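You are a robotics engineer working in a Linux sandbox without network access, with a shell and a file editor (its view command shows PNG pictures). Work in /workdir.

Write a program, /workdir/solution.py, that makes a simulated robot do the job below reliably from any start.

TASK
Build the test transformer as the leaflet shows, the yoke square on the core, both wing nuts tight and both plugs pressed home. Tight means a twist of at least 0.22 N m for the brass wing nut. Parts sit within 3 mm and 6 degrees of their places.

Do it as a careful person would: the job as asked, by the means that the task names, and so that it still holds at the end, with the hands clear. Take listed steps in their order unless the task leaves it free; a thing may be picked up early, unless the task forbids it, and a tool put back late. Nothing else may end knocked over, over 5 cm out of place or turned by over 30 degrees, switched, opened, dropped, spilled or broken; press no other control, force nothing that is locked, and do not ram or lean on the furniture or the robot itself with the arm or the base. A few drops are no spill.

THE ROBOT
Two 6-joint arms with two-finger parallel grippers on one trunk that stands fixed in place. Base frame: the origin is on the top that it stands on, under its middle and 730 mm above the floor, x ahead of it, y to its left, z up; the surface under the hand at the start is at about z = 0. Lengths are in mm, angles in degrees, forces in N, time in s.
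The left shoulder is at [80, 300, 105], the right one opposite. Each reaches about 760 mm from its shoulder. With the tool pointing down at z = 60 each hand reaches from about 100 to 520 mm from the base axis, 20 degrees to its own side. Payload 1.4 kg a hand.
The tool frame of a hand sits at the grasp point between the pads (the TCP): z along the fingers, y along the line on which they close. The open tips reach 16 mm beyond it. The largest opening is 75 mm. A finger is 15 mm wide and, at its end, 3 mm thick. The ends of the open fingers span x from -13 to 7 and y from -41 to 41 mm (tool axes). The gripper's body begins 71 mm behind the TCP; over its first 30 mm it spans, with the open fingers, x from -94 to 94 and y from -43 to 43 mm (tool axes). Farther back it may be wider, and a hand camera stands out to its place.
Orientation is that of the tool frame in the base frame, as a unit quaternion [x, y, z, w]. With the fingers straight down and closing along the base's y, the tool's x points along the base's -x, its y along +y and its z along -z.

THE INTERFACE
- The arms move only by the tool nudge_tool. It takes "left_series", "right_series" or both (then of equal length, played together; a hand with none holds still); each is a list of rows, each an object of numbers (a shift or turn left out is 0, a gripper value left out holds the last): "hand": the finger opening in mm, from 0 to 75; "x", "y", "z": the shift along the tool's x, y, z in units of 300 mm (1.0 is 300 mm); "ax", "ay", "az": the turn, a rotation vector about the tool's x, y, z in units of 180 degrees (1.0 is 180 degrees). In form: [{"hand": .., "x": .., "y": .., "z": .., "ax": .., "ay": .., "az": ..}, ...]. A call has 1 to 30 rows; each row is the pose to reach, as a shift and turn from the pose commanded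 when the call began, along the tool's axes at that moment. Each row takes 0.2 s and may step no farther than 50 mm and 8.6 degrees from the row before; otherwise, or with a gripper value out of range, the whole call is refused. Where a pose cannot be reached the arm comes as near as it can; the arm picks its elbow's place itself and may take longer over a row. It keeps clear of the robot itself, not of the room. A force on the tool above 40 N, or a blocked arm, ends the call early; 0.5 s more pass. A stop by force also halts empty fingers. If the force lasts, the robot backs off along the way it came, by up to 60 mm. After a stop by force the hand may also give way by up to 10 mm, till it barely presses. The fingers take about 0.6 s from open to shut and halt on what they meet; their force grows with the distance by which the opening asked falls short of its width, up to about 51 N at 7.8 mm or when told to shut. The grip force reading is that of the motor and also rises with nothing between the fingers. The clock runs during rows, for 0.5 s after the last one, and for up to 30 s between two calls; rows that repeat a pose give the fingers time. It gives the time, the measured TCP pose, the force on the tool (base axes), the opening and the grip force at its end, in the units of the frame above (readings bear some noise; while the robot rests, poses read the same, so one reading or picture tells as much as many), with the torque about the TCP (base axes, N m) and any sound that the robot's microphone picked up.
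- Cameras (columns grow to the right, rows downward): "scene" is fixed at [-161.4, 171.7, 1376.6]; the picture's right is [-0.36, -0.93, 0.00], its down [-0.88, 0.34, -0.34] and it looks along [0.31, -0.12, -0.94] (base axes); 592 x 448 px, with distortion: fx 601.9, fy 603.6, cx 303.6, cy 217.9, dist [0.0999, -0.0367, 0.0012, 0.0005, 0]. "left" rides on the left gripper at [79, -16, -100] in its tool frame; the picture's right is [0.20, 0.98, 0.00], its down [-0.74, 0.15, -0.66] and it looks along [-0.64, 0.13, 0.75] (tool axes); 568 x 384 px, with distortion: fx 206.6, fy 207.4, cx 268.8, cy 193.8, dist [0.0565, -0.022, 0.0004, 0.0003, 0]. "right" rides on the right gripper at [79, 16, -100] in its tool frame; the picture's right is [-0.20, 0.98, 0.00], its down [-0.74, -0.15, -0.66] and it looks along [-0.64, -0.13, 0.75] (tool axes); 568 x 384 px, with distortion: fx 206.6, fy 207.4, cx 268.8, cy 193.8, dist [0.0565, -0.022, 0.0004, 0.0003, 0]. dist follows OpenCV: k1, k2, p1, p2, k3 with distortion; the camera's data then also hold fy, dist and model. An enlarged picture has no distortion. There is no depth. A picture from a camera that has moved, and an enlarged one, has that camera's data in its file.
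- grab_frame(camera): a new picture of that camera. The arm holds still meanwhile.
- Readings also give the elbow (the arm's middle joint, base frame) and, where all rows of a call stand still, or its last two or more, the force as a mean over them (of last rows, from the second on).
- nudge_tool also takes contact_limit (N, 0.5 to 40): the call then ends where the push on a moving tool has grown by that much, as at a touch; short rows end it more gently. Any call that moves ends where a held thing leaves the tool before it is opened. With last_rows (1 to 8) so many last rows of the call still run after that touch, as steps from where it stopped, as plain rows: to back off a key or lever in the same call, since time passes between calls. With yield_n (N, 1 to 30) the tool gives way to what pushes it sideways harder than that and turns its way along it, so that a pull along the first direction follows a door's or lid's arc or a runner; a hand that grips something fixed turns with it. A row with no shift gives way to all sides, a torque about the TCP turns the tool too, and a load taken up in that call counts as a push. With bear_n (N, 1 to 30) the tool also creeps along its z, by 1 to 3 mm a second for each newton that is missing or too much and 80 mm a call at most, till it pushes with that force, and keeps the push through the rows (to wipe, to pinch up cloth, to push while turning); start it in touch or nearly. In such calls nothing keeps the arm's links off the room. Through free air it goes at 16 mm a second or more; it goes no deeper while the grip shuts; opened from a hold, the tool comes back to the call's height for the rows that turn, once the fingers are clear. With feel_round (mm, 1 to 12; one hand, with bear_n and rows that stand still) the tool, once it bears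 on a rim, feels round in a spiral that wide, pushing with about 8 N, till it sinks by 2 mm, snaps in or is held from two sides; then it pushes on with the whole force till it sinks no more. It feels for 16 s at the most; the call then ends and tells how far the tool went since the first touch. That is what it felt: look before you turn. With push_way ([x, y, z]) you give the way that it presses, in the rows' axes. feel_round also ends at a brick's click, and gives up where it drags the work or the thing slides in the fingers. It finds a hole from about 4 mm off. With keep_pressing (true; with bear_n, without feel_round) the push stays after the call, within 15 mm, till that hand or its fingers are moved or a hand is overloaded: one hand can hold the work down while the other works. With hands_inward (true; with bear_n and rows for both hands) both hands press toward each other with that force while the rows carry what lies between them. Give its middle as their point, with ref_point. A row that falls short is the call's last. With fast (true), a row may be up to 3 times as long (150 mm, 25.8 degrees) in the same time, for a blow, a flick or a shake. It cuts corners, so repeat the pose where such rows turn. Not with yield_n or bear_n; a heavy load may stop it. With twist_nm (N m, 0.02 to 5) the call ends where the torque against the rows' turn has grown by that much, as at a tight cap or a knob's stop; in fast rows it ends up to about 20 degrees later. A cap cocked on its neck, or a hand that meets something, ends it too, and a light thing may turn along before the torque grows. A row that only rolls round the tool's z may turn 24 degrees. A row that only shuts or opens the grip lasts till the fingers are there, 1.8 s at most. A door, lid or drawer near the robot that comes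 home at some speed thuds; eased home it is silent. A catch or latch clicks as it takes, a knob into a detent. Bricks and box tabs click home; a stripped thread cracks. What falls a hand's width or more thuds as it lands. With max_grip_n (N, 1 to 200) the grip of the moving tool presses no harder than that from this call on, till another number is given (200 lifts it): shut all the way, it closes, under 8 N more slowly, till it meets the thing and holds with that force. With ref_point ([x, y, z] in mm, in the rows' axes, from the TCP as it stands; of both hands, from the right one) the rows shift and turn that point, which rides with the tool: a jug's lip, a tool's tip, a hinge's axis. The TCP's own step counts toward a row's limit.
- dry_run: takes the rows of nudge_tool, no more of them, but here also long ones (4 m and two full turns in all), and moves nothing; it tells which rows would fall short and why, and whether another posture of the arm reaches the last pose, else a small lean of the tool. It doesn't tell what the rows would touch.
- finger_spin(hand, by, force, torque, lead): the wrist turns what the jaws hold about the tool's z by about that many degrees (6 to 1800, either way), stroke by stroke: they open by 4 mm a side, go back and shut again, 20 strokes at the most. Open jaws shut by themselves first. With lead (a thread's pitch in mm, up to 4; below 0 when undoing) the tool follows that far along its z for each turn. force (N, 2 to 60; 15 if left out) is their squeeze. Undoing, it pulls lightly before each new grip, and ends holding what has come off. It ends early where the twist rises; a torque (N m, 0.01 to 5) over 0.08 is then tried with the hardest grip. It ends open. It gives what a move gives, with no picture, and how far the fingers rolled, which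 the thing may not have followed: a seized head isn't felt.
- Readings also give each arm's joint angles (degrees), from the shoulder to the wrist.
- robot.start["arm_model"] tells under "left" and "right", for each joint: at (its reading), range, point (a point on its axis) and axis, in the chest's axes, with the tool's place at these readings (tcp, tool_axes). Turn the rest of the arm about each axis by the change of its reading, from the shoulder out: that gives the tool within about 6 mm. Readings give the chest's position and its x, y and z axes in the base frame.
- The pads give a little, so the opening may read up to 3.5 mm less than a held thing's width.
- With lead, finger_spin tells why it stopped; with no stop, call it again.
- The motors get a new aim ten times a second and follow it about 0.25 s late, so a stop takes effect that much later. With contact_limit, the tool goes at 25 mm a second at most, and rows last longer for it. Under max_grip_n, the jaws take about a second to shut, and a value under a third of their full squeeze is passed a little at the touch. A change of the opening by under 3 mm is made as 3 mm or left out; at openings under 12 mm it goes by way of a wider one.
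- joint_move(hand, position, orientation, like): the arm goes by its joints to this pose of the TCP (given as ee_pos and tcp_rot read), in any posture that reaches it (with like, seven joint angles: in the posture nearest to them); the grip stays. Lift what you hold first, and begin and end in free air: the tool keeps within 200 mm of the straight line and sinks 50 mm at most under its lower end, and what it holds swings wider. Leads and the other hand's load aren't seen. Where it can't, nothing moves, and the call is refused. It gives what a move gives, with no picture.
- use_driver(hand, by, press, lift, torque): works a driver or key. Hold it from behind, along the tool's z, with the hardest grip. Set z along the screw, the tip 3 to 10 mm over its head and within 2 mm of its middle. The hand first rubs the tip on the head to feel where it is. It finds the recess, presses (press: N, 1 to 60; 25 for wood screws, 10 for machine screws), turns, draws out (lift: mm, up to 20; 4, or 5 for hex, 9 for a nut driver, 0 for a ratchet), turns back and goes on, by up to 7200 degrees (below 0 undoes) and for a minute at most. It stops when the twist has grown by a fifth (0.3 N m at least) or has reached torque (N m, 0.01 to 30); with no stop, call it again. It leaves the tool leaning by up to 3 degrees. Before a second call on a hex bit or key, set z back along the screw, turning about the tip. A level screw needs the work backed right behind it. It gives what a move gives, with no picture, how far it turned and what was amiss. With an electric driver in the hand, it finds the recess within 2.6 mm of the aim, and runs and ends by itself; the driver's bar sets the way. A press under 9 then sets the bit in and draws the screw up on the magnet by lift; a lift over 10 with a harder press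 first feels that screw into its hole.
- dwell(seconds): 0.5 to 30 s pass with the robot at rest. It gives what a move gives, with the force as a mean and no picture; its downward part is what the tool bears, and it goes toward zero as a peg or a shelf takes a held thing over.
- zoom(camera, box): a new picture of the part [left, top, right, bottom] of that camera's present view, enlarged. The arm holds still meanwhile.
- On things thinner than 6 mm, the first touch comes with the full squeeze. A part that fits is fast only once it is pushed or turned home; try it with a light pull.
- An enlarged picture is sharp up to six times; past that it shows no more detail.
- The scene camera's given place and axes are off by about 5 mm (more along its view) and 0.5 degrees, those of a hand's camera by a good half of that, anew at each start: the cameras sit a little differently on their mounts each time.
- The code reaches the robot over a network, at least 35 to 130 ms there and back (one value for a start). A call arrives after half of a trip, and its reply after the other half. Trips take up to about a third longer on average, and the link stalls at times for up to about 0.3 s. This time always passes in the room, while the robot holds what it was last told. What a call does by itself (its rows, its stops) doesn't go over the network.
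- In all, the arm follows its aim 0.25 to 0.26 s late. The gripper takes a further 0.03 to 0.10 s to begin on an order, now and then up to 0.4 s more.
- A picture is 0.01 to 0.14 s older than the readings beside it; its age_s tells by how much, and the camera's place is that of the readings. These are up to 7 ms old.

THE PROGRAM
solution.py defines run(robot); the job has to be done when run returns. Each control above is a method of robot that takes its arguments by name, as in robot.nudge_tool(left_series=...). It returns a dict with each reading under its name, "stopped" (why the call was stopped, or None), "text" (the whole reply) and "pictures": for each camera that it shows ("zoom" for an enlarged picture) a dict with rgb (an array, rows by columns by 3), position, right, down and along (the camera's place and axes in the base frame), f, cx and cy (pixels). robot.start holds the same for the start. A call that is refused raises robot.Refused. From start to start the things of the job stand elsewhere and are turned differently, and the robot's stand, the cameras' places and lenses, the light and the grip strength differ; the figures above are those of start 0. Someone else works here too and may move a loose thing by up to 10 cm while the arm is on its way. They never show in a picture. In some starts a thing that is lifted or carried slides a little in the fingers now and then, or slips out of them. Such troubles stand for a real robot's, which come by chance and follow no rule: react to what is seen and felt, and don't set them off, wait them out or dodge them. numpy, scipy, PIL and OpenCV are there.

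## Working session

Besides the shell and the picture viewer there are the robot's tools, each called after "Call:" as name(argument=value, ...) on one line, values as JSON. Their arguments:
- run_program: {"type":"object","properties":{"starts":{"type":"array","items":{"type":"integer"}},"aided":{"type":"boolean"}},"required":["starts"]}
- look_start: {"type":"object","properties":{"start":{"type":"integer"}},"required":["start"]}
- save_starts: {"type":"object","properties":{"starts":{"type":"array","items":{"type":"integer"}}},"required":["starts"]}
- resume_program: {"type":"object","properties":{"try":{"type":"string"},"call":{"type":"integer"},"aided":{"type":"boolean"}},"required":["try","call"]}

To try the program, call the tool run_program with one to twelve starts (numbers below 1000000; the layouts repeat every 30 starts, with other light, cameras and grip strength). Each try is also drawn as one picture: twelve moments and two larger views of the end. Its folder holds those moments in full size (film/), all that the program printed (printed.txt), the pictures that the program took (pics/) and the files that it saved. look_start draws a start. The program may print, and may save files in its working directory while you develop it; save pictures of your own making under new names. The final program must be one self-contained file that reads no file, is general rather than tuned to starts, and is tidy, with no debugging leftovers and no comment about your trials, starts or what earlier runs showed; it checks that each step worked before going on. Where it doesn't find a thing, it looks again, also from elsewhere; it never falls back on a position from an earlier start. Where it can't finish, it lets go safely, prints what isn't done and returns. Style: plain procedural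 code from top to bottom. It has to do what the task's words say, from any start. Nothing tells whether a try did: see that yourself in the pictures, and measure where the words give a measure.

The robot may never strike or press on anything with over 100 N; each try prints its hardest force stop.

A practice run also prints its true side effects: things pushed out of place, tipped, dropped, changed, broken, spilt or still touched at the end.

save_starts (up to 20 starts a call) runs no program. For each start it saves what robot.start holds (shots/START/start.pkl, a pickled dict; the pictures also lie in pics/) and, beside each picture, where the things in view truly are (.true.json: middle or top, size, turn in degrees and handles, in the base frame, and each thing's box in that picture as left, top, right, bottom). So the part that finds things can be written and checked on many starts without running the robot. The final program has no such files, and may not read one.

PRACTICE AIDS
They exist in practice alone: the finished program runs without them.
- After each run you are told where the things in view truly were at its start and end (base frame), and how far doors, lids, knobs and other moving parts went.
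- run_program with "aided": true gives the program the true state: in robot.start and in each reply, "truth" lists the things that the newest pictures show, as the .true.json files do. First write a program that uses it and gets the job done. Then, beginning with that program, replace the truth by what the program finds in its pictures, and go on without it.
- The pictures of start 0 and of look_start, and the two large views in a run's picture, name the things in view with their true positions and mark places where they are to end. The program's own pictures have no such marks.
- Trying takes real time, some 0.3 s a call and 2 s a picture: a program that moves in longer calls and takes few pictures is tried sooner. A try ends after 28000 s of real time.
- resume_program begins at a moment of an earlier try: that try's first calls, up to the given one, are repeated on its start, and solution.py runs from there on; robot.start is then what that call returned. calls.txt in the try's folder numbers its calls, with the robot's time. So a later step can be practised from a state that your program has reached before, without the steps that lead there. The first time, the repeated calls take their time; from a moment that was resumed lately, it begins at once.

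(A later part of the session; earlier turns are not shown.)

```bash
cd /workdir; cat > solution.py <<'EOF'
import numpy as np
from PIL import Image
def run(robot):
    for i,b in enumerate([[30,10,260,190],[40,50,130,130],[110,40,200,120],[160,30,250,110],[50,100,140,180],[120,90,210,170],[165,80,255,160],[235,150,350,240],[340,110,450,200],[180,180,270,270]]):
        r=robot.zoom(camera="scene",box=b)
        p=r["pictures"]["zoom"]
        print({k:v for k,v in p.items() if k!='rgb'},p['rgb'].shape)
    print(r.keys()); print(r['text'])
EOF
python3 - <<'EOF'
import json,pickle
import numpy as np
from PIL import Image
for s in range(30):
    d=pickle.load(open(f'shots/{s}/start.pkl','rb'))
    c=d['pictures']['scene']
    print(s,c['position'],c['along'],c['f'],c['rgb'].shape, d['pictures']['left']['f'],d['pictures']['left']['rgb'].shape,d['left_ee_pos'],d['right_ee_pos'],d['chest position'])
    th={}
    for cam in ['scene','left','right']:
        for t in json.load(open(f'shots/{s}/pics/000_{cam}.true.json'))['things']:
            if 'lead' in t['name']: continue
            th[(t['name'],tuple(t['centre']))]=t
    for k,t in sorted(th.items()):
        print('    ',k,t.get('yaw'),t.get('tilt'))
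EOF
```

```text
0 [-161.4  171.7 1376.6] [ 0.3146 -0.1229 -0.9412] 601.9 (448, 592, 3) 206.6 (384, 568, 3) [397.6, 296.3, 105.4] [397.6, -298.3, 121.7] [-0.0, 0.1, 105.1]
     ('blue coil', (422.0, -224.0, 35.0)) 139.0 0
     ('brass wing nut', (270.0, -340.0, 20.0)) -60.0 0
     ('brass wing nut', (327.0, -280.0, 18.0)) 179.0 90
     ('bridging plug', (415.0, -301.0, 17.0)) -35.0 90
     ('clamp bar', (455.0, 270.0, 26.0)) -90.0 0
     ('fibre spacer', (270.0, 175.0, 14.0)) -90.0 0
     ('fibre spacer', (319.0, -221.0, 14.0)) 92.0 0
     ('insulating plate', (280.0, 335.0, 25.0)) -90.0 0
     ('iron yoke', (380.0, 335.0, 23.0)) -86.0 0
     ('lamp plug', (492.0, -114.0, 17.0)) 30.0 90
     ('red coil', (358.0, 192.0, 35.0)) -65.0 0
     ('transformer leaflet', (645.0, 228.0, 133.0)) -90.0 0
1 [-99.1 445.2 944.6] [ 0.38   -0.3804 -0.8431] 479.6 (448, 592, 3) 206.6 (384, 568, 3) [393.1, 296.4, 117.3] [396.9, -296.8, 121.6] [0.1, -0.1, 105.0]
     ('blue coil', (371.0, -230.0, 35.0)) 93.0 0
     ('brass wing nut', (279.0, -284.0, 18.0)) 114.0 90
     ('brass wing nut', (299.0, -340.0, 18.0)) -102.0 90
     ('bridging plug', (411.0, -315.0, 17.0)) -169.0 90
     ('clamp bar', (455.0, 270.0, 26.0)) -90.0 0
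     ('fibre spacer', (259.0, 191.0, 14.0)) -54.0 0
     ('fibre spacer', (270.0, -175.0, 14.0)) -90.0 0
     ('insulating plate', (280.0, 335.0, 25.0)) -90.0 0
     ('iron yoke', (380.0, 335.0, 23.0)) -86.0 0
     ('lamp plug', (386.0, -443.0, 16.0)) -72.0 96
     ('red coil', (381.0, 199.0, 35.0)) -147.0 0
     ('transformer leaflet', (645.0, 228.0, 133.0)) -90.0 0
2 [-155.9  224.5 1414.7] [ 0.2993 -0.1083 -0.948 ] 601.9 (448, 592, 3) 206.6 (384, 568, 3) [395.7, 296.6, 116.8] [397.3, -296.2, 122.0] [-0.1, -0.0, 104.9]
     ('blue coil', (357.0, -142.0, 35.0)) -110.0 0
     ('brass wing nut', (332.0, -220.0, 18.0)) -143.0 90
     ('brass wing nut', (335.0, -291.0, 18.0)) -99.0 90
     ('bridging plug', (430.0, -271.0, 17.0)) 12.0 90
     ('clamp bar', (455.0, 320.0, 26.0)) -90.0 0
     ('fibre spacer', (259.0, 255.0, 14.0)) 76.0 0
     ('fibre spacer', (264.0, -165.0, 14.0)) 126.0 0
     ('insulating plate', (280.0, 385.0, 25.0)) -90.0 0
     ('iron yoke', (380.0, 385.0, 23.0)) -86.0 0
     ('lamp plug', (423.0, -374.0, 17.0)) -119.0 90
     ('red coil', (358.0, 242.0, 35.0)) -65.0 0
     ('transformer leaflet', (645.0, 278.0, 133.0)) -90.0 0
     ('yellow test plug', (592.0, -408.0, 7.0)) -90.0 90
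3 [-108.7 -183.3 1091.7] [ 0.3242  0.0801 -0.9426] 553.7 (448, 592, 3) 206.6 (384, 568, 3) [396.2, 296.4, 116.7] [397.7, -296.1, 121.6] [-0.1, 0.1, 105.0]
     ('blue antistatic t-shirt', (585.0, -167.0, 49.0)) None None
     ('blue coil', (360.0, -239.0, 35.0)) -4.0 0
     ('brass wing nut', (220.0, -390.0, 20.0)) -60.0 0
     ('bridging plug', (220.0, -292.0, 17.0)) 121.0 90
     ('clamp bar', (405.0, 220.0, 26.0)) -90.0 0
     ('fibre spacer', (210.0, 119.0, 14.0)) 158.0 0
     ('fibre spacer', (220.0, -225.0, 14.0)) -90.0 0
     ('insulating plate', (230.0, 285.0, 25.0)) -90.0 0
     ('iron yoke', (330.0, 285.0, 23.0)) -86.0 0
     ('lamp plug', (329.0, -496.0, 15.0)) -104.0 86
     ('red coil', (327.0, 168.0, 35.0)) -136.0 0
     ('red test plug', (542.0, 461.0, 7.0)) -90.0 90
     ('transformer leaflet', (595.0, 178.0, 133.0)) -90.0 0
     ('washing basket', (593.0, -190.0, 60.0)) -90.0 0
4 [ -55.1  338.4 1370.1] [ 0.2585 -0.2212 -0.9404] 601.9 (448, 592, 3) 206.6 (384, 568, 3) [397.1, 296.3, 117.2] [395.2, -296.4, 122.7] [-0.1, 0.0, 105.1]
     ('blue coil', (287.0, -179.0, 35.0)) 114.0 0
     ('brass wing nut', (428.0, -201.0, 18.0)) 83.0 90
     ('brass wing nut', (429.0, -302.0, 18.0)) -90.0 90
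     ('bridging plug', (369.0, -231.0, 17.0)) 93.0 90
     ('clamp bar', (455.0, 270.0, 26.0)) -90.0 0
     ('fibre spacer', (266.0, 191.0, 14.0)) 8.0 0
     ('fibre spacer', (291.0, -291.0, 14.0)) -7.0 0
     ('insulating plate', (280.0, 335.0, 25.0)) -90.0 0
     ('iron yoke', (380.0, 335.0, 23.0)) -86.0 0
     ('lamp plug', (448.0, -95.0, 17.0)) 62.0 90
     ('red coil', (378.0, 217.0, 35.0)) -141.0 0
     ('transformer leaflet', (645.0, 228.0, 133.0)) -90.0 0
5 [-263.8 -601.1  758.9] [ 0.5898  0.5208 -0.6172] 557.7 (448, 592, 3) 206.6 (384, 568, 3) [398.7, 295.9, 116.7] [396.5, -296.2, 122.3] [0.0, 0.0, 105.0]
     ('black test plug', (592.0, 408.0, 7.0)) -90.0 90
     ('blue coil', (422.0, -263.0, 35.0)) -20.0 0
     ('brass wing nut', (267.0, -305.0, 18.0)) -118.0 90
     ('brass wing nut', (414.0, -387.0, 18.0)) -24.0 90
     ('bridging plug', (319.0, -398.0, 17.0)) 129.0 90
     ('clamp bar', (455.0, 220.0, 26.0)) -90.0 0
     ('fibre spacer', (270.0, 125.0, 14.0)) -90.0 0
     ('fibre spacer', (344.0, -246.0, 14.0)) 175.0 0
     ('insulating plate', (280.0, 285.0, 25.0)) -90.0 0
     ('iron yoke', (380.0, 285.0, 23.0)) -86.0 0
     ('lamp plug', (422.0, -460.0, 17.0)) 123.0 90
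     ('red coil', (358.0, 142.0, 35.0)) -65.0 0
     ('transformer stand', (345.0, -50.0, 89.0)) -90.0 0
6 [-288.5 -915.8  917.2] [ 0.4619  0.6621 -0.5901] 601.9 (448, 592, 3) 206.6 (384, 568, 3) [392.4, 296.7, 118.0] [396.3, -296.8, 122.3] [0.0, -0.0, 104.9]
     ('black test plug', (592.0, 408.0, 7.0)) -90.0 90
     ('blue coil', (367.0, -266.0, 35.0)) -6.0 0
     ('brass wing nut', (331.0, -348.0, 18.0)) 103.0 90
     ('brass wing nut', (401.0, -190.0, 18.0)) -165.0 90
     ('bridging plug', (413.0, -400.0, 17.0)) -117.0 90
     ('clamp bar', (455.0, 220.0, 26.0)) -90.0 0
     ('fibre spacer', (270.0, -225.0, 14.0)) -90.0 0
     ('fibre spacer', (270.0, 125.0, 14.0)) -90.0 0
     ('insulating plate', (280.0, 285.0, 25.0)) -90.0 0
     ('iron yoke', (380.0, 285.0, 23.0)) -86.0 0
     ('lamp plug', (472.0, -369.0, 17.0)) 14.0 90
     ('red coil', (384.0, 150.0, 35.0)) 174.0 0
     ('transformer stand', (345.0, -50.0, 89.0)) -90.0 0
7 [-260.7  183.5 1386.1] [ 0.3622 -0.0652 -0.9298] 601.9 (448, 592, 3) 206.6 (384, 568, 3) [396.7, 296.1, 117.9] [393.0, -296.2, 123.7] [0.1, 0.1, 104.8]
     ('blue coil', (360.0, -79.0, 35.0)) 93.0 0
     ('brass wing nut', (229.0, -152.0, 18.0)) -142.0 90
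     ('brass wing nut', (246.0, -238.0, 18.0)) 153.0 90
     ('bridging plug', (340.0, -187.0, 31.0)) -77.0 3
     ('clamp bar', (405.0, 370.0, 26.0)) -90.0 0
     ('fibre spacer', (220.0, -75.0, 14.0)) -90.0 0
     ('fibre spacer', (220.0, 275.0, 14.0)) -90.0 0
     ('insulating plate', (230.0, 435.0, 25.0)) -90.0 0
     ('iron yoke', (330.0, 435.0, 23.0)) -86.0 0
     ('lamp plug', (365.0, -298.0, 17.0)) -90.0 90
     ('red coil', (328.0, 317.0, 35.0)) 1.0 0
     ('transformer leaflet', (595.0, 328.0, 133.0)) -90.0 0
     ('yellow test plug', (542.0, -386.0, 7.0)) -90.0 90
     ('yellow test plug', (542.0, -358.0, 7.0)) -90.0 90
8 [  97.5  168.6 1119.2] [ 0.1697 -0.1386 -0.9757] 468.0 (448, 592, 3) 206.6 (384, 568, 3) [396.9, 296.4, 118.9] [393.1, -296.4, 124.2] [0.0, -0.0, 104.9]
     ('blue coil', (391.0, -153.0, 35.0)) -91.0 0
     ('brass wing nut', (270.0, -340.0, 20.0)) -60.0 0
     ('brass wing nut', (395.0, -226.0, 18.0)) 176.0 90
     ('bridging plug', (312.0, -303.0, 17.0)) -59.0 90
     ('clamp bar', (455.0, 270.0, 26.0)) -90.0 0
     ('fibre spacer', (259.0, 201.0, 14.0)) 154.0 0
     ('fibre spacer', (271.0, -212.0, 14.0)) -172.0 0
     ('insulating plate', (280.0, 335.0, 25.0)) -90.0 0
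     ('iron yoke', (374.0, 318.0, 23.0)) -128.0 0
     ('lamp plug', (391.0, -427.0, 17.0)) 52.0 90
     ('red coil', (371.0, 157.0, 35.0)) -83.0 0
     ('transformer leaflet', (645.0, 228.0, 133.0)) -90.0 0
9 [  92.2  183.9 1113.5] [ 0.1953 -0.0768 -0.9777] 545.2 (448, 592, 3) 206.6 (384, 568, 3) [393.3, 296.6, 118.4] [397.1, -296.4, 122.0] [0.1, -0.0, 105.0]
     ('blue coil', (415.0, -217.0, 35.0)) 15.0 0
     ('brass wing nut', (270.0, -270.0, 20.0)) -120.0 0
     ('brass wing nut', (408.0, -304.0, 18.0)) 63.0 90
     ('bridging plug', (323.0, -344.0, 17.0)) -83.0 90
     ('clamp bar', (455.0, 270.0, 26.0)) -90.0 0
     ('fibre spacer', (270.0, 175.0, 14.0)) -90.0 0
     ('fibre spacer', (325.0, -166.0, 14.0)) 67.0 0
     ('insulating plate', (280.0, 335.0, 25.0)) -90.0 0
     ('iron yoke', (380.0, 335.0, 23.0)) -86.0 0
     ('lamp plug', (361.0, -435.0, 17.0)) -28.0 90
     ('red coil', (382.0, 172.0, 35.0)) -145.0 0
     ('transformer leaflet', (645.0, 228.0, 133.0)) -90.0 0
10 [  73.9 -187.9 1062.8] [ 0.2122  0.3282 -0.9205] 450.4 (448, 592, 3) 206.6 (384, 568, 3) [397.3, 296.8, 116.9] [396.5, -296.6, 121.7] [-0.1, -0.0, 105.1]
     ('blue coil', (357.0, -92.0, 35.0)) -110.0 0
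     ('brass wing nut', (268.0, -240.0, 18.0)) 140.0 90
     ('brass wing nut', (328.0, -162.0, 18.0)) -20.0 90
     ('bridging plug', (329.0, -215.0, 17.0)) -133.0 90
     ('clamp bar', (455.0, 370.0, 26.0)) -90.0 0
     ('fibre spacer', (262.0, 267.0, 14.0)) -179.0 0
     ('fibre spacer', (270.0, -75.0, 14.0)) -90.0 0
     ('insulating plate', (280.0, 435.0, 25.0)) -90.0 0
     ('iron yoke', (380.0, 435.0, 23.0)) -86.0 0
     ('lamp plug', (467.0, -160.0, 17.0)) 123.0 90
     ('red coil', (357.0, 280.0, 35.0)) -86.0 0
     ('transformer kit board', (365.0, 100.0, 13.0)) -90.0 0
     ('transformer stand', (345.0, 100.0, 89.0)) -90.0 0
     ('yellow test plug', (592.0, -358.0, 7.0)) -90.0 90
11 [-107.9  -94.2 1080.1] [ 0.3383 -0.021  -0.9408] 569.6 (448, 592, 3) 206.6 (384, 568, 3) [396.3, 296.4, 116.8] [396.3, -296.8, 121.8] [0.0, -0.1, 105.1]
     ('black test plug', (542.0, 358.0, 7.0)) -90.0 90
     ('black test plug', (542.0, 386.0, 7.0)) -90.0 90
     ('blue antistatic t-shirt', (585.0, -217.0, 49.0)) None None
     ('blue coil', (371.0, -281.0, 35.0)) 40.0 0
     ('brass wing nut', (267.0, -441.0, 18.0)) -25.0 90
     ('brass wing nut', (283.0, -227.0, 18.0)) 178.0 90
     ('clamp bar', (405.0, 170.0, 26.0)) -90.0 0
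     ('fibre spacer', (220.0, -275.0, 14.0)) -90.0 0
     ('fibre spacer', (220.0, 75.0, 14.0)) -90.0 0
     ('insulating plate', (230.0, 235.0, 25.0)) -90.0 0
     ('iron yoke', (330.0, 235.0, 23.0)) -86.0 0
     ('lamp plug', (318.0, -512.0, 17.0)) -86.0 90
     ('red coil', (321.0, 86.0, 35.0)) -144.0 0
     ('washing basket', (593.0, -240.0, 60.0)) -90.0 0
12 [-131.9 -395.  1426.4] [ 0.3216  0.1705 -0.9314] 601.9 (448, 592, 3) 206.6 (384, 568, 3) [398.3, 296.7, 111.5] [396.8, -296.2, 122.0] [-0.1, -0.1, 105.0]
     ('black test plug', (592.0, 358.0, 7.0)) -90.0 90
     ('blue coil', (391.0, -323.0, 35.0)) -92.0 0
     ('brass wing nut', (270.0, -440.0, 20.0)) -60.0 0
     ('brass wing nut', (429.0, -437.0, 18.0)) -47.0 90
     ('bridging plug', (323.0, -380.0, 17.0)) -66.0 90
     ('clamp bar', (455.0, 170.0, 26.0)) -90.0 0
     ('fibre spacer', (258.0, 99.0, 14.0)) -169.0 0
     ('fibre spacer', (277.0, -313.0, 14.0)) -113.0 0
     ('insulating plate', (280.0, 235.0, 25.0)) -90.0 0
     ('iron yoke', (380.0, 235.0, 23.0)) -86.0 0
     ('lamp plug', (423.0, -556.0, 12.0)) -41.0 108
     ('red coil', (380.0, 124.0, 35.0)) -65.0 0
     ('transformer kit board', (365.0, -100.0, 13.0)) -90.0 0
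     ('transformer stand', (345.0, -100.0, 89.0)) -90.0 0
13 [-242.9 -537.8 1235.4] [ 0.3994  0.4018 -0.824 ] 601.9 (448, 592, 3) 206.6 (384, 568, 3) [397.8, 296.6, 118.6] [396.7, -296.9, 121.9] [0.0, -0.1, 105.0]
     ('blue coil', (346.0, -211.0, 35.0)) -31.0 0
     ('brass wing nut', (209.0, -67.0, 18.0)) -85.0 90
     ('brass wing nut', (362.0, -336.0, 18.0)) -161.0 90
     ('bridging plug', (233.0, -327.0, 17.0)) 3.0 90
     ('clamp bar', (405.0, 270.0, 26.0)) -90.0 0
     ('fibre spacer', (249.0, -190.0, 14.0)) -54.0 0
     ('fibre spacer', (291.0, 240.0, 14.0)) -180.0 0
     ('insulating plate', (230.0, 335.0, 25.0)) -90.0 0
     ('iron yoke', (308.0, 337.0, 23.0)) 121.0 0
     ('lamp plug', (416.0, -351.0, 17.0)) 123.0 90
     ('red coil', (328.0, 149.0, 35.0)) -91.0 0
     ('transformer leaflet', (595.0, 228.0, 133.0)) -90.0 0
     ('yellow test plug', (542.0, -458.0, 7.0)) -90.0 90
14 [ -90.9  102.3 1058.7] [ 0.3754 -0.0172 -0.9267] 601.9 (448, 592, 3) 206.6 (384, 568, 3) [396.4, 296.5, 117.0] [397.2, -297.1, 121.7] [-0.1, 0.1, 104.8]
     ('blue coil', (423.0, -143.0, 35.0)) 13.0 0
     ('brass wing nut', (285.0, -193.0, 18.0)) -141.0 90
     ('brass wing nut', (332.0, -168.0, 18.0)) 11.0 90
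     ('bridging plug', (420.0, -244.0, 17.0)) 139.0 90
     ('clamp bar', (455.0, 320.0, 26.0)) -90.0 0
     ('fibre spacer', (261.0, -99.0, 14.0)) -72.0 0
     ('fibre spacer', (270.0, 225.0, 14.0)) -90.0 0
     ('insulating plate', (280.0, 385.0, 25.0)) -90.0 0
     ('iron yoke', (380.0, 385.0, 23.0)) -86.0 0
     ('lamp plug', (432.0, -327.0, 17.0)) -10.0 90
     ('red coil', (368.0, 283.0, 35.0)) 97.0 0
     ('transformer leaflet', (645.0, 278.0, 133.0)) -90.0 0
     ('yellow test plug', (592.0, -408.0, 7.0)) -90.0 90
15 [ -37.9  159.2 1106.9] [ 0.2611 -0.0594 -0.9635] 556.8 (448, 592, 3) 206.6 (384, 568, 3) [396.2, 296.6, 116.9] [397.0, -296.4, 121.6] [0.1, 0.1, 105.1]
     ('blue coil', (377.0, -161.0, 35.0)) 16.0 0
     ('blue test plug', (542.0, -461.0, 7.0)) -90.0 90
     ('brass wing nut', (236.0, -293.0, 18.0)) 64.0 90
     ('brass wing nut', (365.0, -257.0, 18.0)) -42.0 90
     ('bridging plug', (361.0, -75.0, 17.0)) 4.0 90
     ('clamp bar', (405.0, 320.0, 26.0)) -90.0 0
     ('fibre spacer', (211.0, -159.0, 14.0)) 74.0 0
     ('fibre spacer', (221.0, 261.0, 14.0)) -134.0 0
     ('insulating plate', (230.0, 385.0, 25.0)) -90.0 0
     ('iron yoke', (330.0, 385.0, 23.0)) -86.0 0
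     ('lamp plug', (328.0, -372.0, 17.0)) 25.0 90
     ('red coil', (346.0, 271.0, 35.0)) 9.0 0
     ('transformer leaflet', (595.0, 278.0, 133.0)) -90.0 0
16 [ -38.4    9.3 1099.6] [ 0.3187  0.037  -0.9471] 577.6 (448, 592, 3) 206.6 (384, 568, 3) [396.3, 296.4, 116.9] [397.9, -296.0, 121.6] [-0.0, 0.2, 105.1]
     ('blue coil', (489.0, -325.0, 35.0)) 121.0 0
     ('brass wing nut', (283.0, -296.0, 18.0)) -20.0 90
     ('brass wing nut', (347.0, -211.0, 18.0)) 37.0 90
     ('bridging plug', (326.0, -281.0, 17.0)) 158.0 90
     ('clamp bar', (455.0, 320.0, 26.0)) -90.0 0
     ('fibre spacer', (257.0, -152.0, 14.0)) -41.0 0
     ('fibre spacer', (270.0, 225.0, 14.0)) -90.0 0
     ('insulating plate', (280.0, 385.0, 25.0)) -90.0 0
     ('iron yoke', (376.0, 350.0, 23.0)) 134.0 0
     ('lamp plug', (492.0, -88.0, 17.0)) 63.0 90
     ('red coil', (380.0, 207.0, 35.0)) 106.0 0
     ('transformer leaflet', (645.0, 278.0, 133.0)) -90.0 0
     ('yellow test plug', (592.0, -408.0, 7.0)) -90.0 90
17 [-299. -776.  357.] [ 0.6454  0.7319 -0.2185] 549.0 (448, 592, 3) 206.6 (384, 568, 3) [396.9, 296.1, 116.9] [396.8, -296.1, 122.1] [0.1, 0.1, 104.9]
     ('blue coil', (327.0, -172.0, 35.0)) -18.0 0
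     ('brass wing nut', (297.0, -264.0, 18.0)) -45.0 90
     ('brass wing nut', (403.0, -133.0, 18.0)) -19.0 90
     ('clamp bar', (455.0, 270.0, 26.0)) -90.0 0
     ('fibre spacer', (270.0, 175.0, 14.0)) -90.0 0
     ('fibre spacer', (432.0, -287.0, 14.0)) -97.0 0
     ('insulating plate', (280.0, 335.0, 25.0)) -90.0 0
     ('iron yoke', (395.0, 307.0, 23.0)) 80.0 0
     ('lamp plug', (361.0, -439.0, 17.0)) -50.0 90
     ('red coil', (387.0, 196.0, 35.0)) -67.0 0
     ('transformer leaflet', (645.0, 228.0, 133.0)) -90.0 0
     ('yellow test plug', (592.0, -458.0, 7.0)) -90.0 90
18 [-341.1 -693.4 1099.2] [ 0.4524  0.4958 -0.7413] 601.9 (448, 592, 3) 206.6 (384, 568, 3) [397.2, 296.9, 116.8] [396.6, -296.8, 122.2] [0.1, 0.0, 104.8]
     ('black test plug', (542.0, 436.0, 7.0)) -90.0 90
     ('blue antistatic t-shirt', (585.0, -167.0, 49.0)) None None
     ('blue coil', (335.0, -261.0, 35.0)) -157.0 0
     ('brass wing nut', (220.0, -281.0, 18.0)) 83.0 90
     ('brass wing nut', (236.0, -377.0, 18.0)) -93.0 90
     ('bridging plug', (352.0, -335.0, 17.0)) 179.0 90
     ('clamp bar', (405.0, 220.0, 26.0)) -90.0 0
     ('fibre spacer', (220.0, 125.0, 14.0)) -90.0 0
     ('insulating plate', (230.0, 285.0, 25.0)) -90.0 0
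     ('iron yoke', (330.0, 285.0, 23.0)) -86.0 0
     ('lamp plug', (432.0, -328.0, 17.0)) -61.0 90
     ('red coil', (293.0, 134.0, 35.0)) 7.0 0
     ('transformer leaflet', (595.0, 178.0, 133.0)) -90.0 0
     ('washing basket', (593.0, -190.0, 60.0)) -90.0 0
19 [  60.1  219.  1091.4] [ 0.2518 -0.1655 -0.9535] 536.3 (448, 592, 3) 206.6 (384, 568, 3) [396.7, 296.8, 117.3] [397.3, -296.8, 122.4] [-0.1, -0.2, 104.9]
     ('blue coil', (412.0, -150.0, 35.0)) 89.0 0
     ('brass wing nut', (304.0, -298.0, 18.0)) -91.0 90
     ('brass wing nut', (426.0, -250.0, 18.0)) -95.0 90
     ('bridging plug', (317.0, -157.0, 17.0)) 114.0 90
     ('clamp bar', (455.0, 270.0, 26.0)) -90.0 0
     ('fibre spacer', (260.0, -190.0, 14.0)) 92.0 0
     ('fibre spacer', (270.0, 175.0, 14.0)) -90.0 0
     ('insulating plate', (280.0, 335.0, 25.0)) -90.0 0
     ('iron yoke', (395.0, 307.0, 23.0)) -89.0 0
     ('lamp plug', (416.0, -401.0, 17.0)) 159.0 90
     ('red coil', (375.0, 173.0, 35.0)) -102.0 0
     ('transformer leaflet', (645.0, 228.0, 133.0)) -90.0 0
20 [  86.3   54.4 1137.4] [ 0.2095  0.0068 -0.9778] 563.3 (448, 592, 3) 206.6 (384, 568, 3) [267.8, 589.0, 92.2] [397.8, -296.4, 121.2] [-0.0, -0.2, 105.2]
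     ('blue coil', (354.0, -63.0, 35.0)) -107.0 0
     ('brass wing nut', (276.0, -183.0, 18.0)) -83.0 90
     ('brass wing nut', (431.0, -30.0, 18.0)) 93.0 90
     ('bridging plug', (408.0, -157.0, 17.0)) -5.0 90
     ('clamp bar', (455.0, 370.0, 26.0)) -90.0 0
     ('fibre spacer', (260.0, -109.0, 14.0)) 48.0 0
     ('fibre spacer', (266.0, 253.0, 14.0)) 77.0 0
     ('insulating plate', (280.0, 435.0, 25.0)) -90.0 0
     ('iron yoke', (380.0, 435.0, 23.0)) -86.0 0
     ('lamp plug', (427.0, -292.0, 17.0)) -30.0 90
     ('red coil', (390.0, 304.0, 35.0)) -18.0 0
     ('yellow test plug', (592.0, -358.0, 7.0)) -90.0 90
21 [  56.9 -559.5  896.2] [ 0.2387  0.5474 -0.8021] 487.9 (448, 592, 3) 206.6 (384, 568, 3) [396.8, 296.5, 118.2] [392.8, -296.5, 124.1] [0.1, -0.0, 105.0]
     ('black test plug', (592.0, 408.0, 7.0)) -90.0 90
     ('blue coil', (387.0, -261.0, 35.0)) -68.0 0
     ('brass wing nut', (336.0, -324.0, 18.0)) -178.0 90
     ('brass wing nut', (337.0, -377.0, 18.0)) -169.0 90
     ('bridging plug', (406.0, -338.0, 17.0)) 149.0 90
     ('clamp bar', (455.0, 220.0, 26.0)) -90.0 0
     ('fibre spacer', (267.0, 185.0, 14.0)) 157.0 0
     ('fibre spacer', (270.0, -225.0, 14.0)) -90.0 0
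     ('insulating plate', (280.0, 285.0, 25.0)) -90.0 0
     ('iron yoke', (350.0, 268.0, 23.0)) -100.0 0
     ('lamp plug', (472.0, -342.0, 17.0)) -54.0 90
     ('red coil', (339.0, 162.0, 35.0)) 0.0 0
     ('transformer stand', (345.0, -50.0, 89.0)) -90.0 0
22 [ 115.6  134.  1087.9] [ 0.178  -0.1749 -0.9684] 500.8 (448, 592, 3) 206.6 (384, 568, 3) [397.4, 296.3, 116.5] [396.2, -296.3, 122.4] [-0.1, -0.1, 105.0]
     ('black test plug', (592.0, 358.0, 7.0)) -90.0 90
     ('blue coil', (357.0, -292.0, 35.0)) -110.0 0
     ('brass wing nut', (270.0, -370.0, 20.0)) -120.0 0
     ('brass wing nut', (314.0, -386.0, 18.0)) 66.0 90
     ('bridging plug', (405.0, -411.0, 17.0)) -170.0 90
     ('clamp bar', (455.0, 170.0, 26.0)) -90.0 0
     ('fibre spacer', (258.0, -301.0, 14.0)) 93.0 0
     ('fibre spacer', (270.0, 75.0, 14.0)) -90.0 0
     ('insulating plate', (280.0, 235.0, 25.0)) -90.0 0
     ('iron yoke', (380.0, 235.0, 23.0)) -86.0 0
     ('lamp plug', (427.0, -461.0, 17.0)) -64.0 90
     ('red coil', (358.0, 92.0, 35.0)) -65.0 0
     ('transformer kit board', (365.0, -100.0, 13.0)) -90.0 0
     ('transformer stand', (345.0, -100.0, 89.0)) -90.0 0
23 [  15.6   91.9 1058.1] [ 0.2879 -0.138  -0.9477] 526.0 (448, 592, 3) 206.6 (384, 568, 3) [398.1, 296.7, 118.0] [397.2, -296.3, 122.2] [-0.1, -0.1, 105.0]
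     ('black test plug', (592.0, 358.0, 7.0)) -90.0 90
     ('blue coil', (357.0, -292.0, 35.0)) -110.0 0
     ('brass wing nut', (401.0, -396.0, 18.0)) 107.0 90
     ('brass wing nut', (429.0, -269.0, 18.0)) 115.0 90
     ('bridging plug', (326.0, -428.0, 17.0)) -60.0 90
     ('clamp bar', (455.0, 170.0, 26.0)) -90.0 0
     ('fibre spacer', (270.0, -275.0, 14.0)) -90.0 0
     ('fibre spacer', (294.0, 135.0, 14.0)) -169.0 0
     ('insulating plate', (280.0, 235.0, 25.0)) -90.0 0
     ('iron yoke', (380.0, 235.0, 23.0)) -86.0 0
     ('lamp plug', (485.0, -368.0, 17.0)) -147.0 90
     ('red coil', (383.0, 107.0, 35.0)) -91.0 0
     ('transformer kit board', (365.0, -100.0, 13.0)) -90.0 0
     ('transformer stand', (345.0, -100.0, 89.0)) -90.0 0
24 [  10.9 -137.9 1061.6] [ 0.2931  0.2247 -0.9293] 432.4 (448, 592, 3) 206.6 (384, 568, 3) [396.2, 296.4, 117.2] [397.0, -296.8, 121.7] [-0.0, 0.2, 105.1]
     ('blue coil', (401.0, -111.0, 35.0)) 135.0 0
     ('brass wing nut', (261.0, -22.0, 18.0)) 79.0 90
     ('brass wing nut', (407.0, -216.0, 18.0)) -74.0 90
     ('bridging plug', (370.0, -190.0, 32.0)) -90.0 0
     ('clamp bar', (455.0, 370.0, 26.0)) -90.0 0
     ('fibre spacer', (270.0, 275.0, 14.0)) -90.0 0
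     ('fibre spacer', (279.0, -168.0, 14.0)) 91.0 0
     ('insulating plate', (280.0, 435.0, 25.0)) -90.0 0
     ('iron yoke', (376.0, 369.0, 23.0)) 160.0 0
     ('lamp plug', (485.0, -70.0, 17.0)) 95.0 90
     ('red coil', (357.0, 264.0, 35.0)) 152.0 0
     ('transformer kit board', (365.0, 100.0, 13.0)) -90.0 0
     ('transformer stand', (345.0, 100.0, 89.0)) -90.0 0
     ('yellow test plug', (592.0, -358.0, 7.0)) -90.0 90
25 [  24.1 -658.7  787. ] [ 0.2969  0.6532 -0.6966] 540.7 (448, 592, 3) 206.6 (384, 568, 3) [397.4, 297.0, 116.5] [398.3, -296.4, 121.4] [0.1, -0.0, 105.1]
     ('black test plug', (592.0, 408.0, 7.0)) -90.0 90
     ('black test plug', (592.0, 436.0, 7.0)) -90.0 90
     ('blue coil', (357.0, -242.0, 35.0)) -110.0 0
     ('brass wing nut', (294.0, -326.0, 18.0)) -98.0 90
     ('brass wing nut', (428.0, -369.0, 18.0)) 175.0 90
     ('bridging plug', (422.0, -287.0, 17.0)) -91.0 90
     ('clamp bar', (455.0, 220.0, 26.0)) -90.0 0
     ('fibre spacer', (261.0, 146.0, 14.0)) 127.0 0
     ('fibre spacer', (270.0, -225.0, 14.0)) -90.0 0
     ('insulating plate', (280.0, 285.0, 25.0)) -90.0 0
     ('iron yoke', (380.0, 285.0, 23.0)) -86.0 0
     ('lamp plug', (500.0, -181.0, 17.0)) -137.0 90
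     ('red coil', (358.0, 142.0, 35.0)) -65.0 0
26 [-130.5 -320.4 1399.6] [ 0.2883  0.202  -0.936 ] 601.9 (448, 592, 3) 206.6 (384, 568, 3) [396.6, 296.3, 116.8] [397.2, -296.4, 121.8] [0.1, 0.1, 105.0]
     ('blue antistatic t-shirt', (585.0, -167.0, 49.0)) None None
     ('blue coil', (298.0, -222.0, 35.0)) 17.0 0
     ('brass wing nut', (369.0, -372.0, 18.0)) -119.0 90
     ('brass wing nut', (378.0, -241.0, 18.0)) -92.0 90
     ('bridging plug', (208.0, -323.0, 17.0)) -65.0 90
     ('clamp bar', (405.0, 220.0, 26.0)) -90.0 0
     ('fibre spacer', (213.0, 175.0, 14.0)) 71.0 0
     ('fibre spacer', (220.0, -225.0, 14.0)) -90.0 0
     ('insulating plate', (230.0, 285.0, 25.0)) -90.0 0
     ('iron yoke', (306.0, 277.0, 23.0)) -94.0 0
     ('lamp plug', (388.0, -420.0, 17.0)) -114.0 90
     ('red coil', (308.0, 142.0, 35.0)) -65.0 0
     ('transformer leaflet', (595.0, 178.0, 133.0)) -90.0 0
     ('washing basket', (593.0, -190.0, 60.0)) -90.0 0
27 [-159.6  278.1 1375.9] [ 0.2989 -0.1611 -0.9406] 601.9 (448, 592, 3) 206.6 (384, 568, 3) [396.5, 296.0, 116.8] [397.3, -296.7, 121.7] [0.2, -0.2, 104.9]
     ('black test plug', (542.0, 458.0, 7.0)) -90.0 90
     ('blue coil', (378.0, -188.0, 35.0)) 175.0 0
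     ('brass wing nut', (360.0, -268.0, 18.0)) 85.0 90
     ('brass wing nut', (370.0, -318.0, 18.0)) -105.0 90
     ('bridging plug', (279.0, -300.0, 17.0)) 53.0 90
     ('clamp bar', (405.0, 270.0, 26.0)) -90.0 0
     ('fibre spacer', (208.0, -222.0, 14.0)) 42.0 0
     ('fibre spacer', (220.0, 175.0, 14.0)) -90.0 0
     ('insulating plate', (230.0, 335.0, 25.0)) -90.0 0
     ('iron yoke', (309.0, 335.0, 23.0)) 103.0 0
     ('lamp plug', (452.0, -161.0, 17.0)) -94.0 90
     ('red coil', (324.0, 197.0, 35.0)) 25.0 0
     ('transformer leaflet', (595.0, 228.0, 133.0)) -90.0 0
     ('yellow test plug', (542.0, -458.0, 7.0)) -90.0 90
28 [  -8.   138.4 1074.1] [ 0.1953 -0.2092 -0.9582] 532.2 (448, 592, 3) 206.6 (384, 568, 3) [398.4, 296.7, 123.5] [397.1, -296.3, 122.1] [-0.1, -0.0, 105.2]
     ('black test plug', (542.0, 358.0, 7.0)) -90.0 90
     ('black test plug', (542.0, 386.0, 7.0)) -90.0 90
     ('blue antistatic t-shirt', (585.0, -217.0, 49.0)) None None
     ('blue coil', (307.0, -292.0, 35.0)) -110.0 0
     ('brass wing nut', (277.0, -392.0, 18.0)) -38.0 90
     ('bridging plug', (381.0, -297.0, 17.0)) -104.0 90
     ('clamp bar', (405.0, 170.0, 26.0)) -90.0 0
     ('fibre spacer', (207.0, 132.0, 14.0)) 153.0 0
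     ('fibre spacer', (220.0, -275.0, 14.0)) -90.0 0
     ('insulating plate', (230.0, 235.0, 25.0)) -90.0 0
     ('iron yoke', (330.0, 235.0, 23.0)) -86.0 0
     ('lamp plug', (427.0, -449.0, 17.0)) 74.0 90
     ('red coil', (317.0, 61.0, 35.0)) 176.0 0
     ('red test plug', (542.0, 411.0, 7.0)) -90.0 90
29 [-130.7  137.7 1418.9] [ 0.2927 -0.0729 -0.9534] 601.9 (448, 592, 3) 206.6 (384, 568, 3) [396.3, 296.7, 117.5] [397.1, -296.3, 121.9] [-0.0, -0.1, 104.9]
     ('blue coil', (412.0, -196.0, 35.0)) -18.0 0
     ('brass wing nut', (290.0, -274.0, 18.0)) -57.0 90
     ('brass wing nut', (406.0, -343.0, 18.0)) 148.0 90
     ('bridging plug', (408.0, -304.0, 17.0)) -166.0 90
     ('clamp bar', (455.0, 270.0, 26.0)) -90.0 0
     ('fibre spacer', (261.0, 208.0, 14.0)) 175.0 0
     ('fibre spacer', (301.0, -195.0, 14.0)) -125.0 0
     ('insulating plate', (280.0, 335.0, 25.0)) -90.0 0
     ('iron yoke', (350.0, 303.0, 23.0)) -81.0 0
     ('lamp plug', (444.0, -400.0, 17.0)) 179.0 90
     ('red coil', (358.0, 192.0, 35.0)) -65.0 0
     ('transformer leaflet', (645.0, 228.0, 133.0)) -90.0 0
```

Call:
run_program(starts=[0])

```text
start 0: the program ran to its end; ended at 1 s after 10 calls; force stops 0; side effects: none; picture: runs/004_start0/film.png
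truly, at the start (base frame, mm): fibre spacer middle [270.0, 175.0, 14.0], turned -90.0 degrees; red coil middle [358.0, 192.0, 35.0], turned -65.0 degrees; fibre spacer middle [319.0, -221.0, 14.0], turned 92.0 degrees; blue coil middle [422.0, -224.0, 35.0], turned 139.0 degrees; insulating plate middle [280.0, 335.0, 25.0], turned -90.0 degrees; iron yoke middle [380.0, 335.0, 23.0], turned -86.0 degrees; clamp bar middle [455.0, 270.0, 26.0], turned -90.0 degrees; brass wing nut middle [327.0, -280.0, 18.0], turned 179.0 degrees; brass wing nut middle [270.0, -340.0, 20.0], turned -60.0 degrees; bridging plug middle [415.0, -301.0, 17.0], turned -35.0 degrees; lamp plug middle [492.0, -114.0, 17.0], turned 30.0 degrees; black measuring lead middle [461.0, 472.0, 2.0]; yellow measuring lead middle [462.0, -472.0, 2.0]; transformer leaflet middle [645.0, 228.0, 133.0], turned -90.0 degrees; red measuring lead middle [461.0, 525.0, 2.0]; blue measuring lead middle [461.0, -525.0, 2.0]
truly, at the end (base frame, mm): fibre spacer middle [270.0, 175.0, 14.0], turned -90.0 degrees; red coil middle [358.0, 192.0, 35.0], turned -65.0 degrees; fibre spacer middle [319.0, -221.0, 14.0], turned 92.0 degrees; blue coil middle [422.0, -224.0, 35.0], turned 139.0 degrees; insulating plate middle [280.0, 335.0, 25.0], turned -90.0 degrees; iron yoke middle [380.0, 335.0, 23.0], turned -86.0 degrees; clamp bar middle [455.0, 270.0, 26.0], turned -90.0 degrees; brass wing nut middle [327.0, -280.0, 18.0], turned 179.0 degrees; brass wing nut middle [270.0, -340.0, 20.0], turned -60.0 degrees; bridging plug middle [415.0, -301.0, 17.0], turned -35.0 degrees; lamp plug middle [492.0, -114.0, 17.0], turned 30.0 degrees; black measuring lead middle [461.0, 472.0, 2.0]; yellow measuring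 lead middle [462.0, -472.0, 2.0]; transformer leaflet middle [645.0, 228.0, 133.0], turned -90.0 degrees; red measuring lead middle [461.0, 525.0, 2.0]; blue measuring lead middle [461.0, -525.0, 2.0]
 'along': array([ 0.3146, -0.1229, -0.9412]), 'f': 1525.6, 'cx': 691.2, 'cy': 520.1, 'age_s': 0.078} (450, 592, 3)
{'position': array([-161.4,  171.7, 1376.6]), 'right': array([-0.3637, -0.9315,  0.    ]), 'down': array([-0.8768,  0.3424, -0.3378]), 'along': array([ 0.3146, -0.1229, -0.9412]), 'f': 3431.4, 'cx': 1522.2, 'cy': 942.0, 'age_s': 0.094} (450, 592, 3)
{'position': array([-161.4,  171.7, 1376.6]), 'right': array([-0.3637, -0.9315,  0.    ]), 'down': array([-0.8768,  0.3424, -0.3378]), 'along': array([ 0.3146, -0.1229, -0.9412]), 'f': 3427.9, 'cx': 1133.3, 'cy': 1000.4, 'age_s': 0.09} (450, 592, 3)
{'position': array([-161.4,  171.7, 1376.6]), 'right': array([-0.3637, -0.9315,  0.    ]), 'down': array([-0.8768,  0.3424, -0.3378]), 'along': array([ 0.3146, -0.1229, -0.9412]), 'f': 3435.0, 'cx': 854.0, 'cy': 1060.0, 'age_s': 0.096} (450, 592, 3)
{'position': array([-161.4,  171.7, 1376.6]), 'right': array([-0.3637, -0.9315,  0.    ]), 'down': array([-0.8768,  0.3424, -0.3378]), 'along': array([ 0.3146, -0.1229, -0.9412]), 'f': 3424.4, 'cx': 1467.1, 'cy': 662.8, 'age_s': 0.103} (450, 592, 3)
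{'position': array([-161.4,  171.7, 1376.6]), 'right': array([-0.3637, -0.9315,  0.    ]), 'down': array([-0.8768,  0.3424, -0.3378]), 'along': array([ 0.3146, -0.1229, -0.9412]), 'f': 3413.8, 'cx': 1076.1, 'cy': 719.4, 'age_s': 0.109} (450, 592, 3)
{'position': array([-161.4,  171.7, 1376.6]), 'right': array([-0.3637, -0.9315,  0.    ]), 'down': array([-0.8768,  0.3424, -0.3378]), 'along': array([ 0.3146, -0.1229, -0.9412]), 'f': 3413.8, 'cx': 823.9, 'cy': 776.2, 'age_s': 0.048} (450, 592, 3)
{'position': array([-161.4,  171.7, 1376.6]), 'right': array([-0.3637, -0.9315,  0.    ]), 'down': array([-0.8768,  0.3424, -0.3378]), 'along': array([ 0.3146, -0.1229, -0.9412]), 'f': 3023.5, 'cx': 351.5, 'cy': 339.6, 'age_s': 0.111} (450, 592, 3)
{'position': array([-161.4,  171.7, 1376.6]), 'right': array([-0.3637, -0.9315,  0.    ]), 'down': array([-0.8768,  0.3424, -0.3378]), 'along': array([ 0.3146, -0.1229, -0.9412]), 'f': 3031.7, 'cx': -161.9, 'cy': 540.1, 'age_s': 0.107} (450, 592, 3)
{'position': array([-161.4,  171.7, 1376.6]), 'right': array([-0.3637, -0.9315,  0.    ]), 'down': array([-0.8768,  0.3424, -0.3378]), 'along': array([ 0.3146, -0.1229, -0.9412]), 'f': 3023.5, 'cx': 689.3, 'cy': 189.6, 'age_s': 0.093} (450, 592, 3)
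dict_keys(['stopped', 'text', '5.02 times; it has an f, cx and cy of its own', 'pictures'])
5.02 times; it has an f, cx and cy of its own
```

```bash
cd /workdir; ls -R runs/004_start0; cat runs/004_start0/calls.txt
```

```text
runs/004_start0:
calls.txt
film
film.png
pics
printed.txt
solution.py

runs/004_start0/film:
00_0s.png
01_0s.png
02_0s.png
03_0s.png
04_0s.png
05_0s.png
06_1s.png
07_1s.png
08_1s.png
09_1s.png
10_1s.png
11_1s.png

runs/004_start0/pics:
000_left.json
000_left.png
000_right.json
000_right.png
000_scene.json
000_scene.png
001_zoom.json
001_zoom.png
002_zoom.json
002_zoom.png
003_zoom.json
003_zoom.png
004_zoom.json
004_zoom.png
005_zoom.json
005_zoom.png
006_zoom.json
006_zoom.png
007_zoom.json
007_zoom.png
008_zoom.json
008_zoom.png
009_zoom.json
009_zoom.png
010_zoom.json
010_zoom.png
1 0.1 s zoom
2 0.2 s zoom
3 0.4 s zoom
4 0.5 s zoom
5 0.7 s zoom
6 0.8 s zoom
7 0.9 s zoom
8 1.1 s zoom
9 1.2 s zoom
10 1.3 s zoom
```

View /workdir/runs/004_start0/film.png

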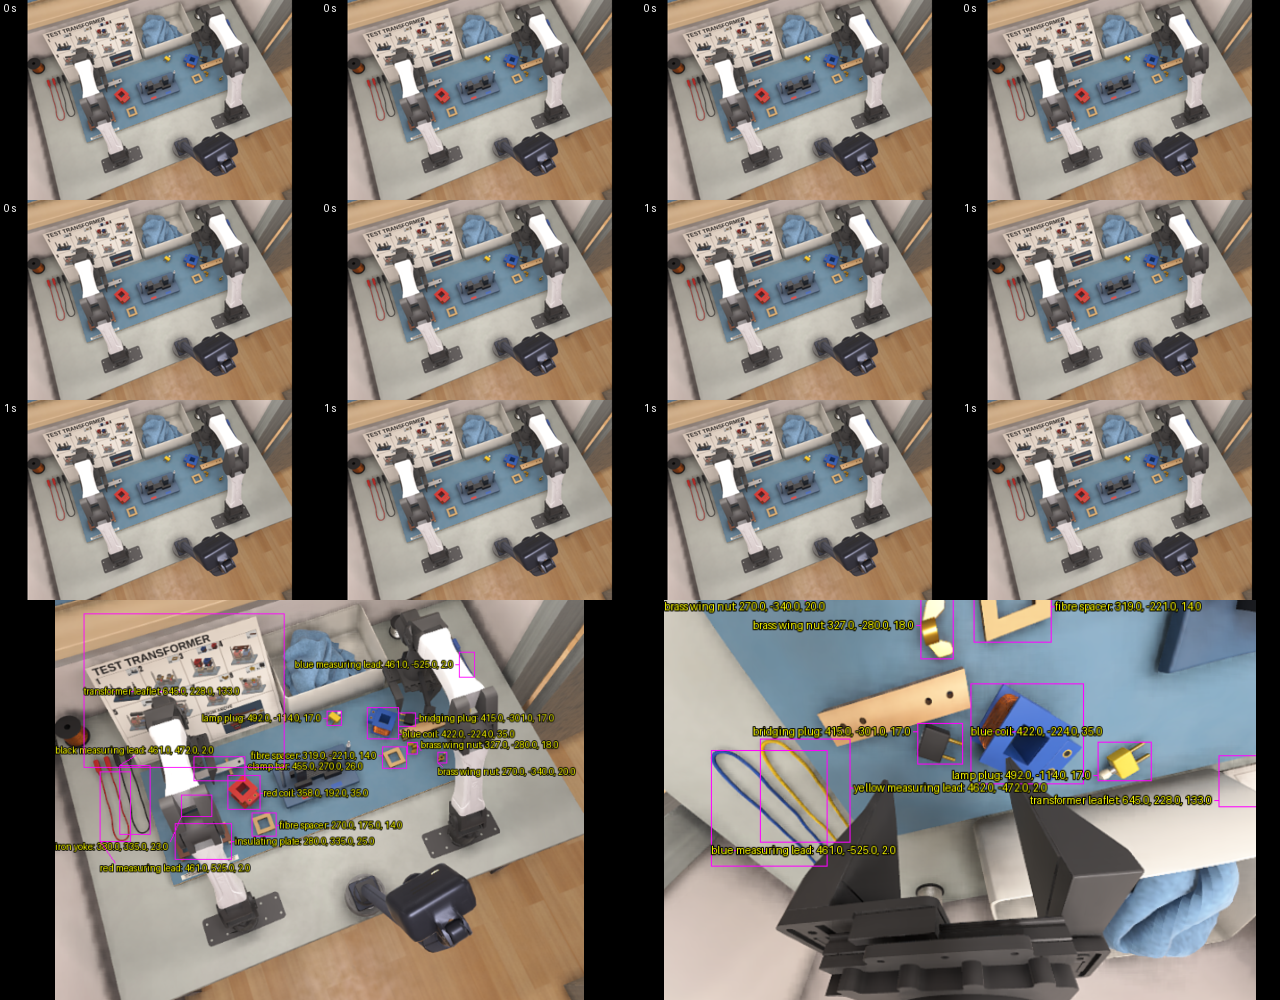

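```bash
cd /workdir; mkdir -p w; cat > w/sheet.py <<'EOF'
import sys
from PIL import Image, ImageDraw
def sheet(out, files, cols=2, scale=1.0, label=True):
    ims=[Image.open(f).convert('RGB') for f in files]
    ims=[i.resize((int(i.width*scale),int(i.height*scale)),Image.LANCZOS) for i in ims]
    w=max(i.width for i in ims);h=max(i.height for i in ims)
    rows=(len(ims)+cols-1)//cols
    S=Image.new('RGB',(w*cols,h*rows))
    for k,(i,f) in enumerate(zip(ims,files)):
        S.paste(i,((k%cols)*w,(k//cols)*h))
        if label:
            d=ImageDraw.Draw(S); t='/'.join(f.split('/')[-3:]).replace('/pics','').replace('.png','')
            d.rectangle([(k%cols)*w,(k//cols)*h,(k%cols)*w+6*len(t)+4,(k//cols)*h+12],fill=(0,0,0))
            d.text(((k%cols)*w+2,(k//cols)*h),t,fill=(255,255,0))
    S.save(out)
if __name__=='__main__':
    sheet(sys.argv[1],sys.argv[4:],int(sys.argv[2]),float(sys.argv[3]))
EOF
P=runs/004_start0/pics; python3 w/sheet.py w/a.png 3 1 $P/00[2-7]_zoom.png;  python3 w/sheet.py w/b.png 2 1 $P/001_zoom.png $P/00[89]_zoom.png $P/010_zoom.png
```

```text
(no output)
```

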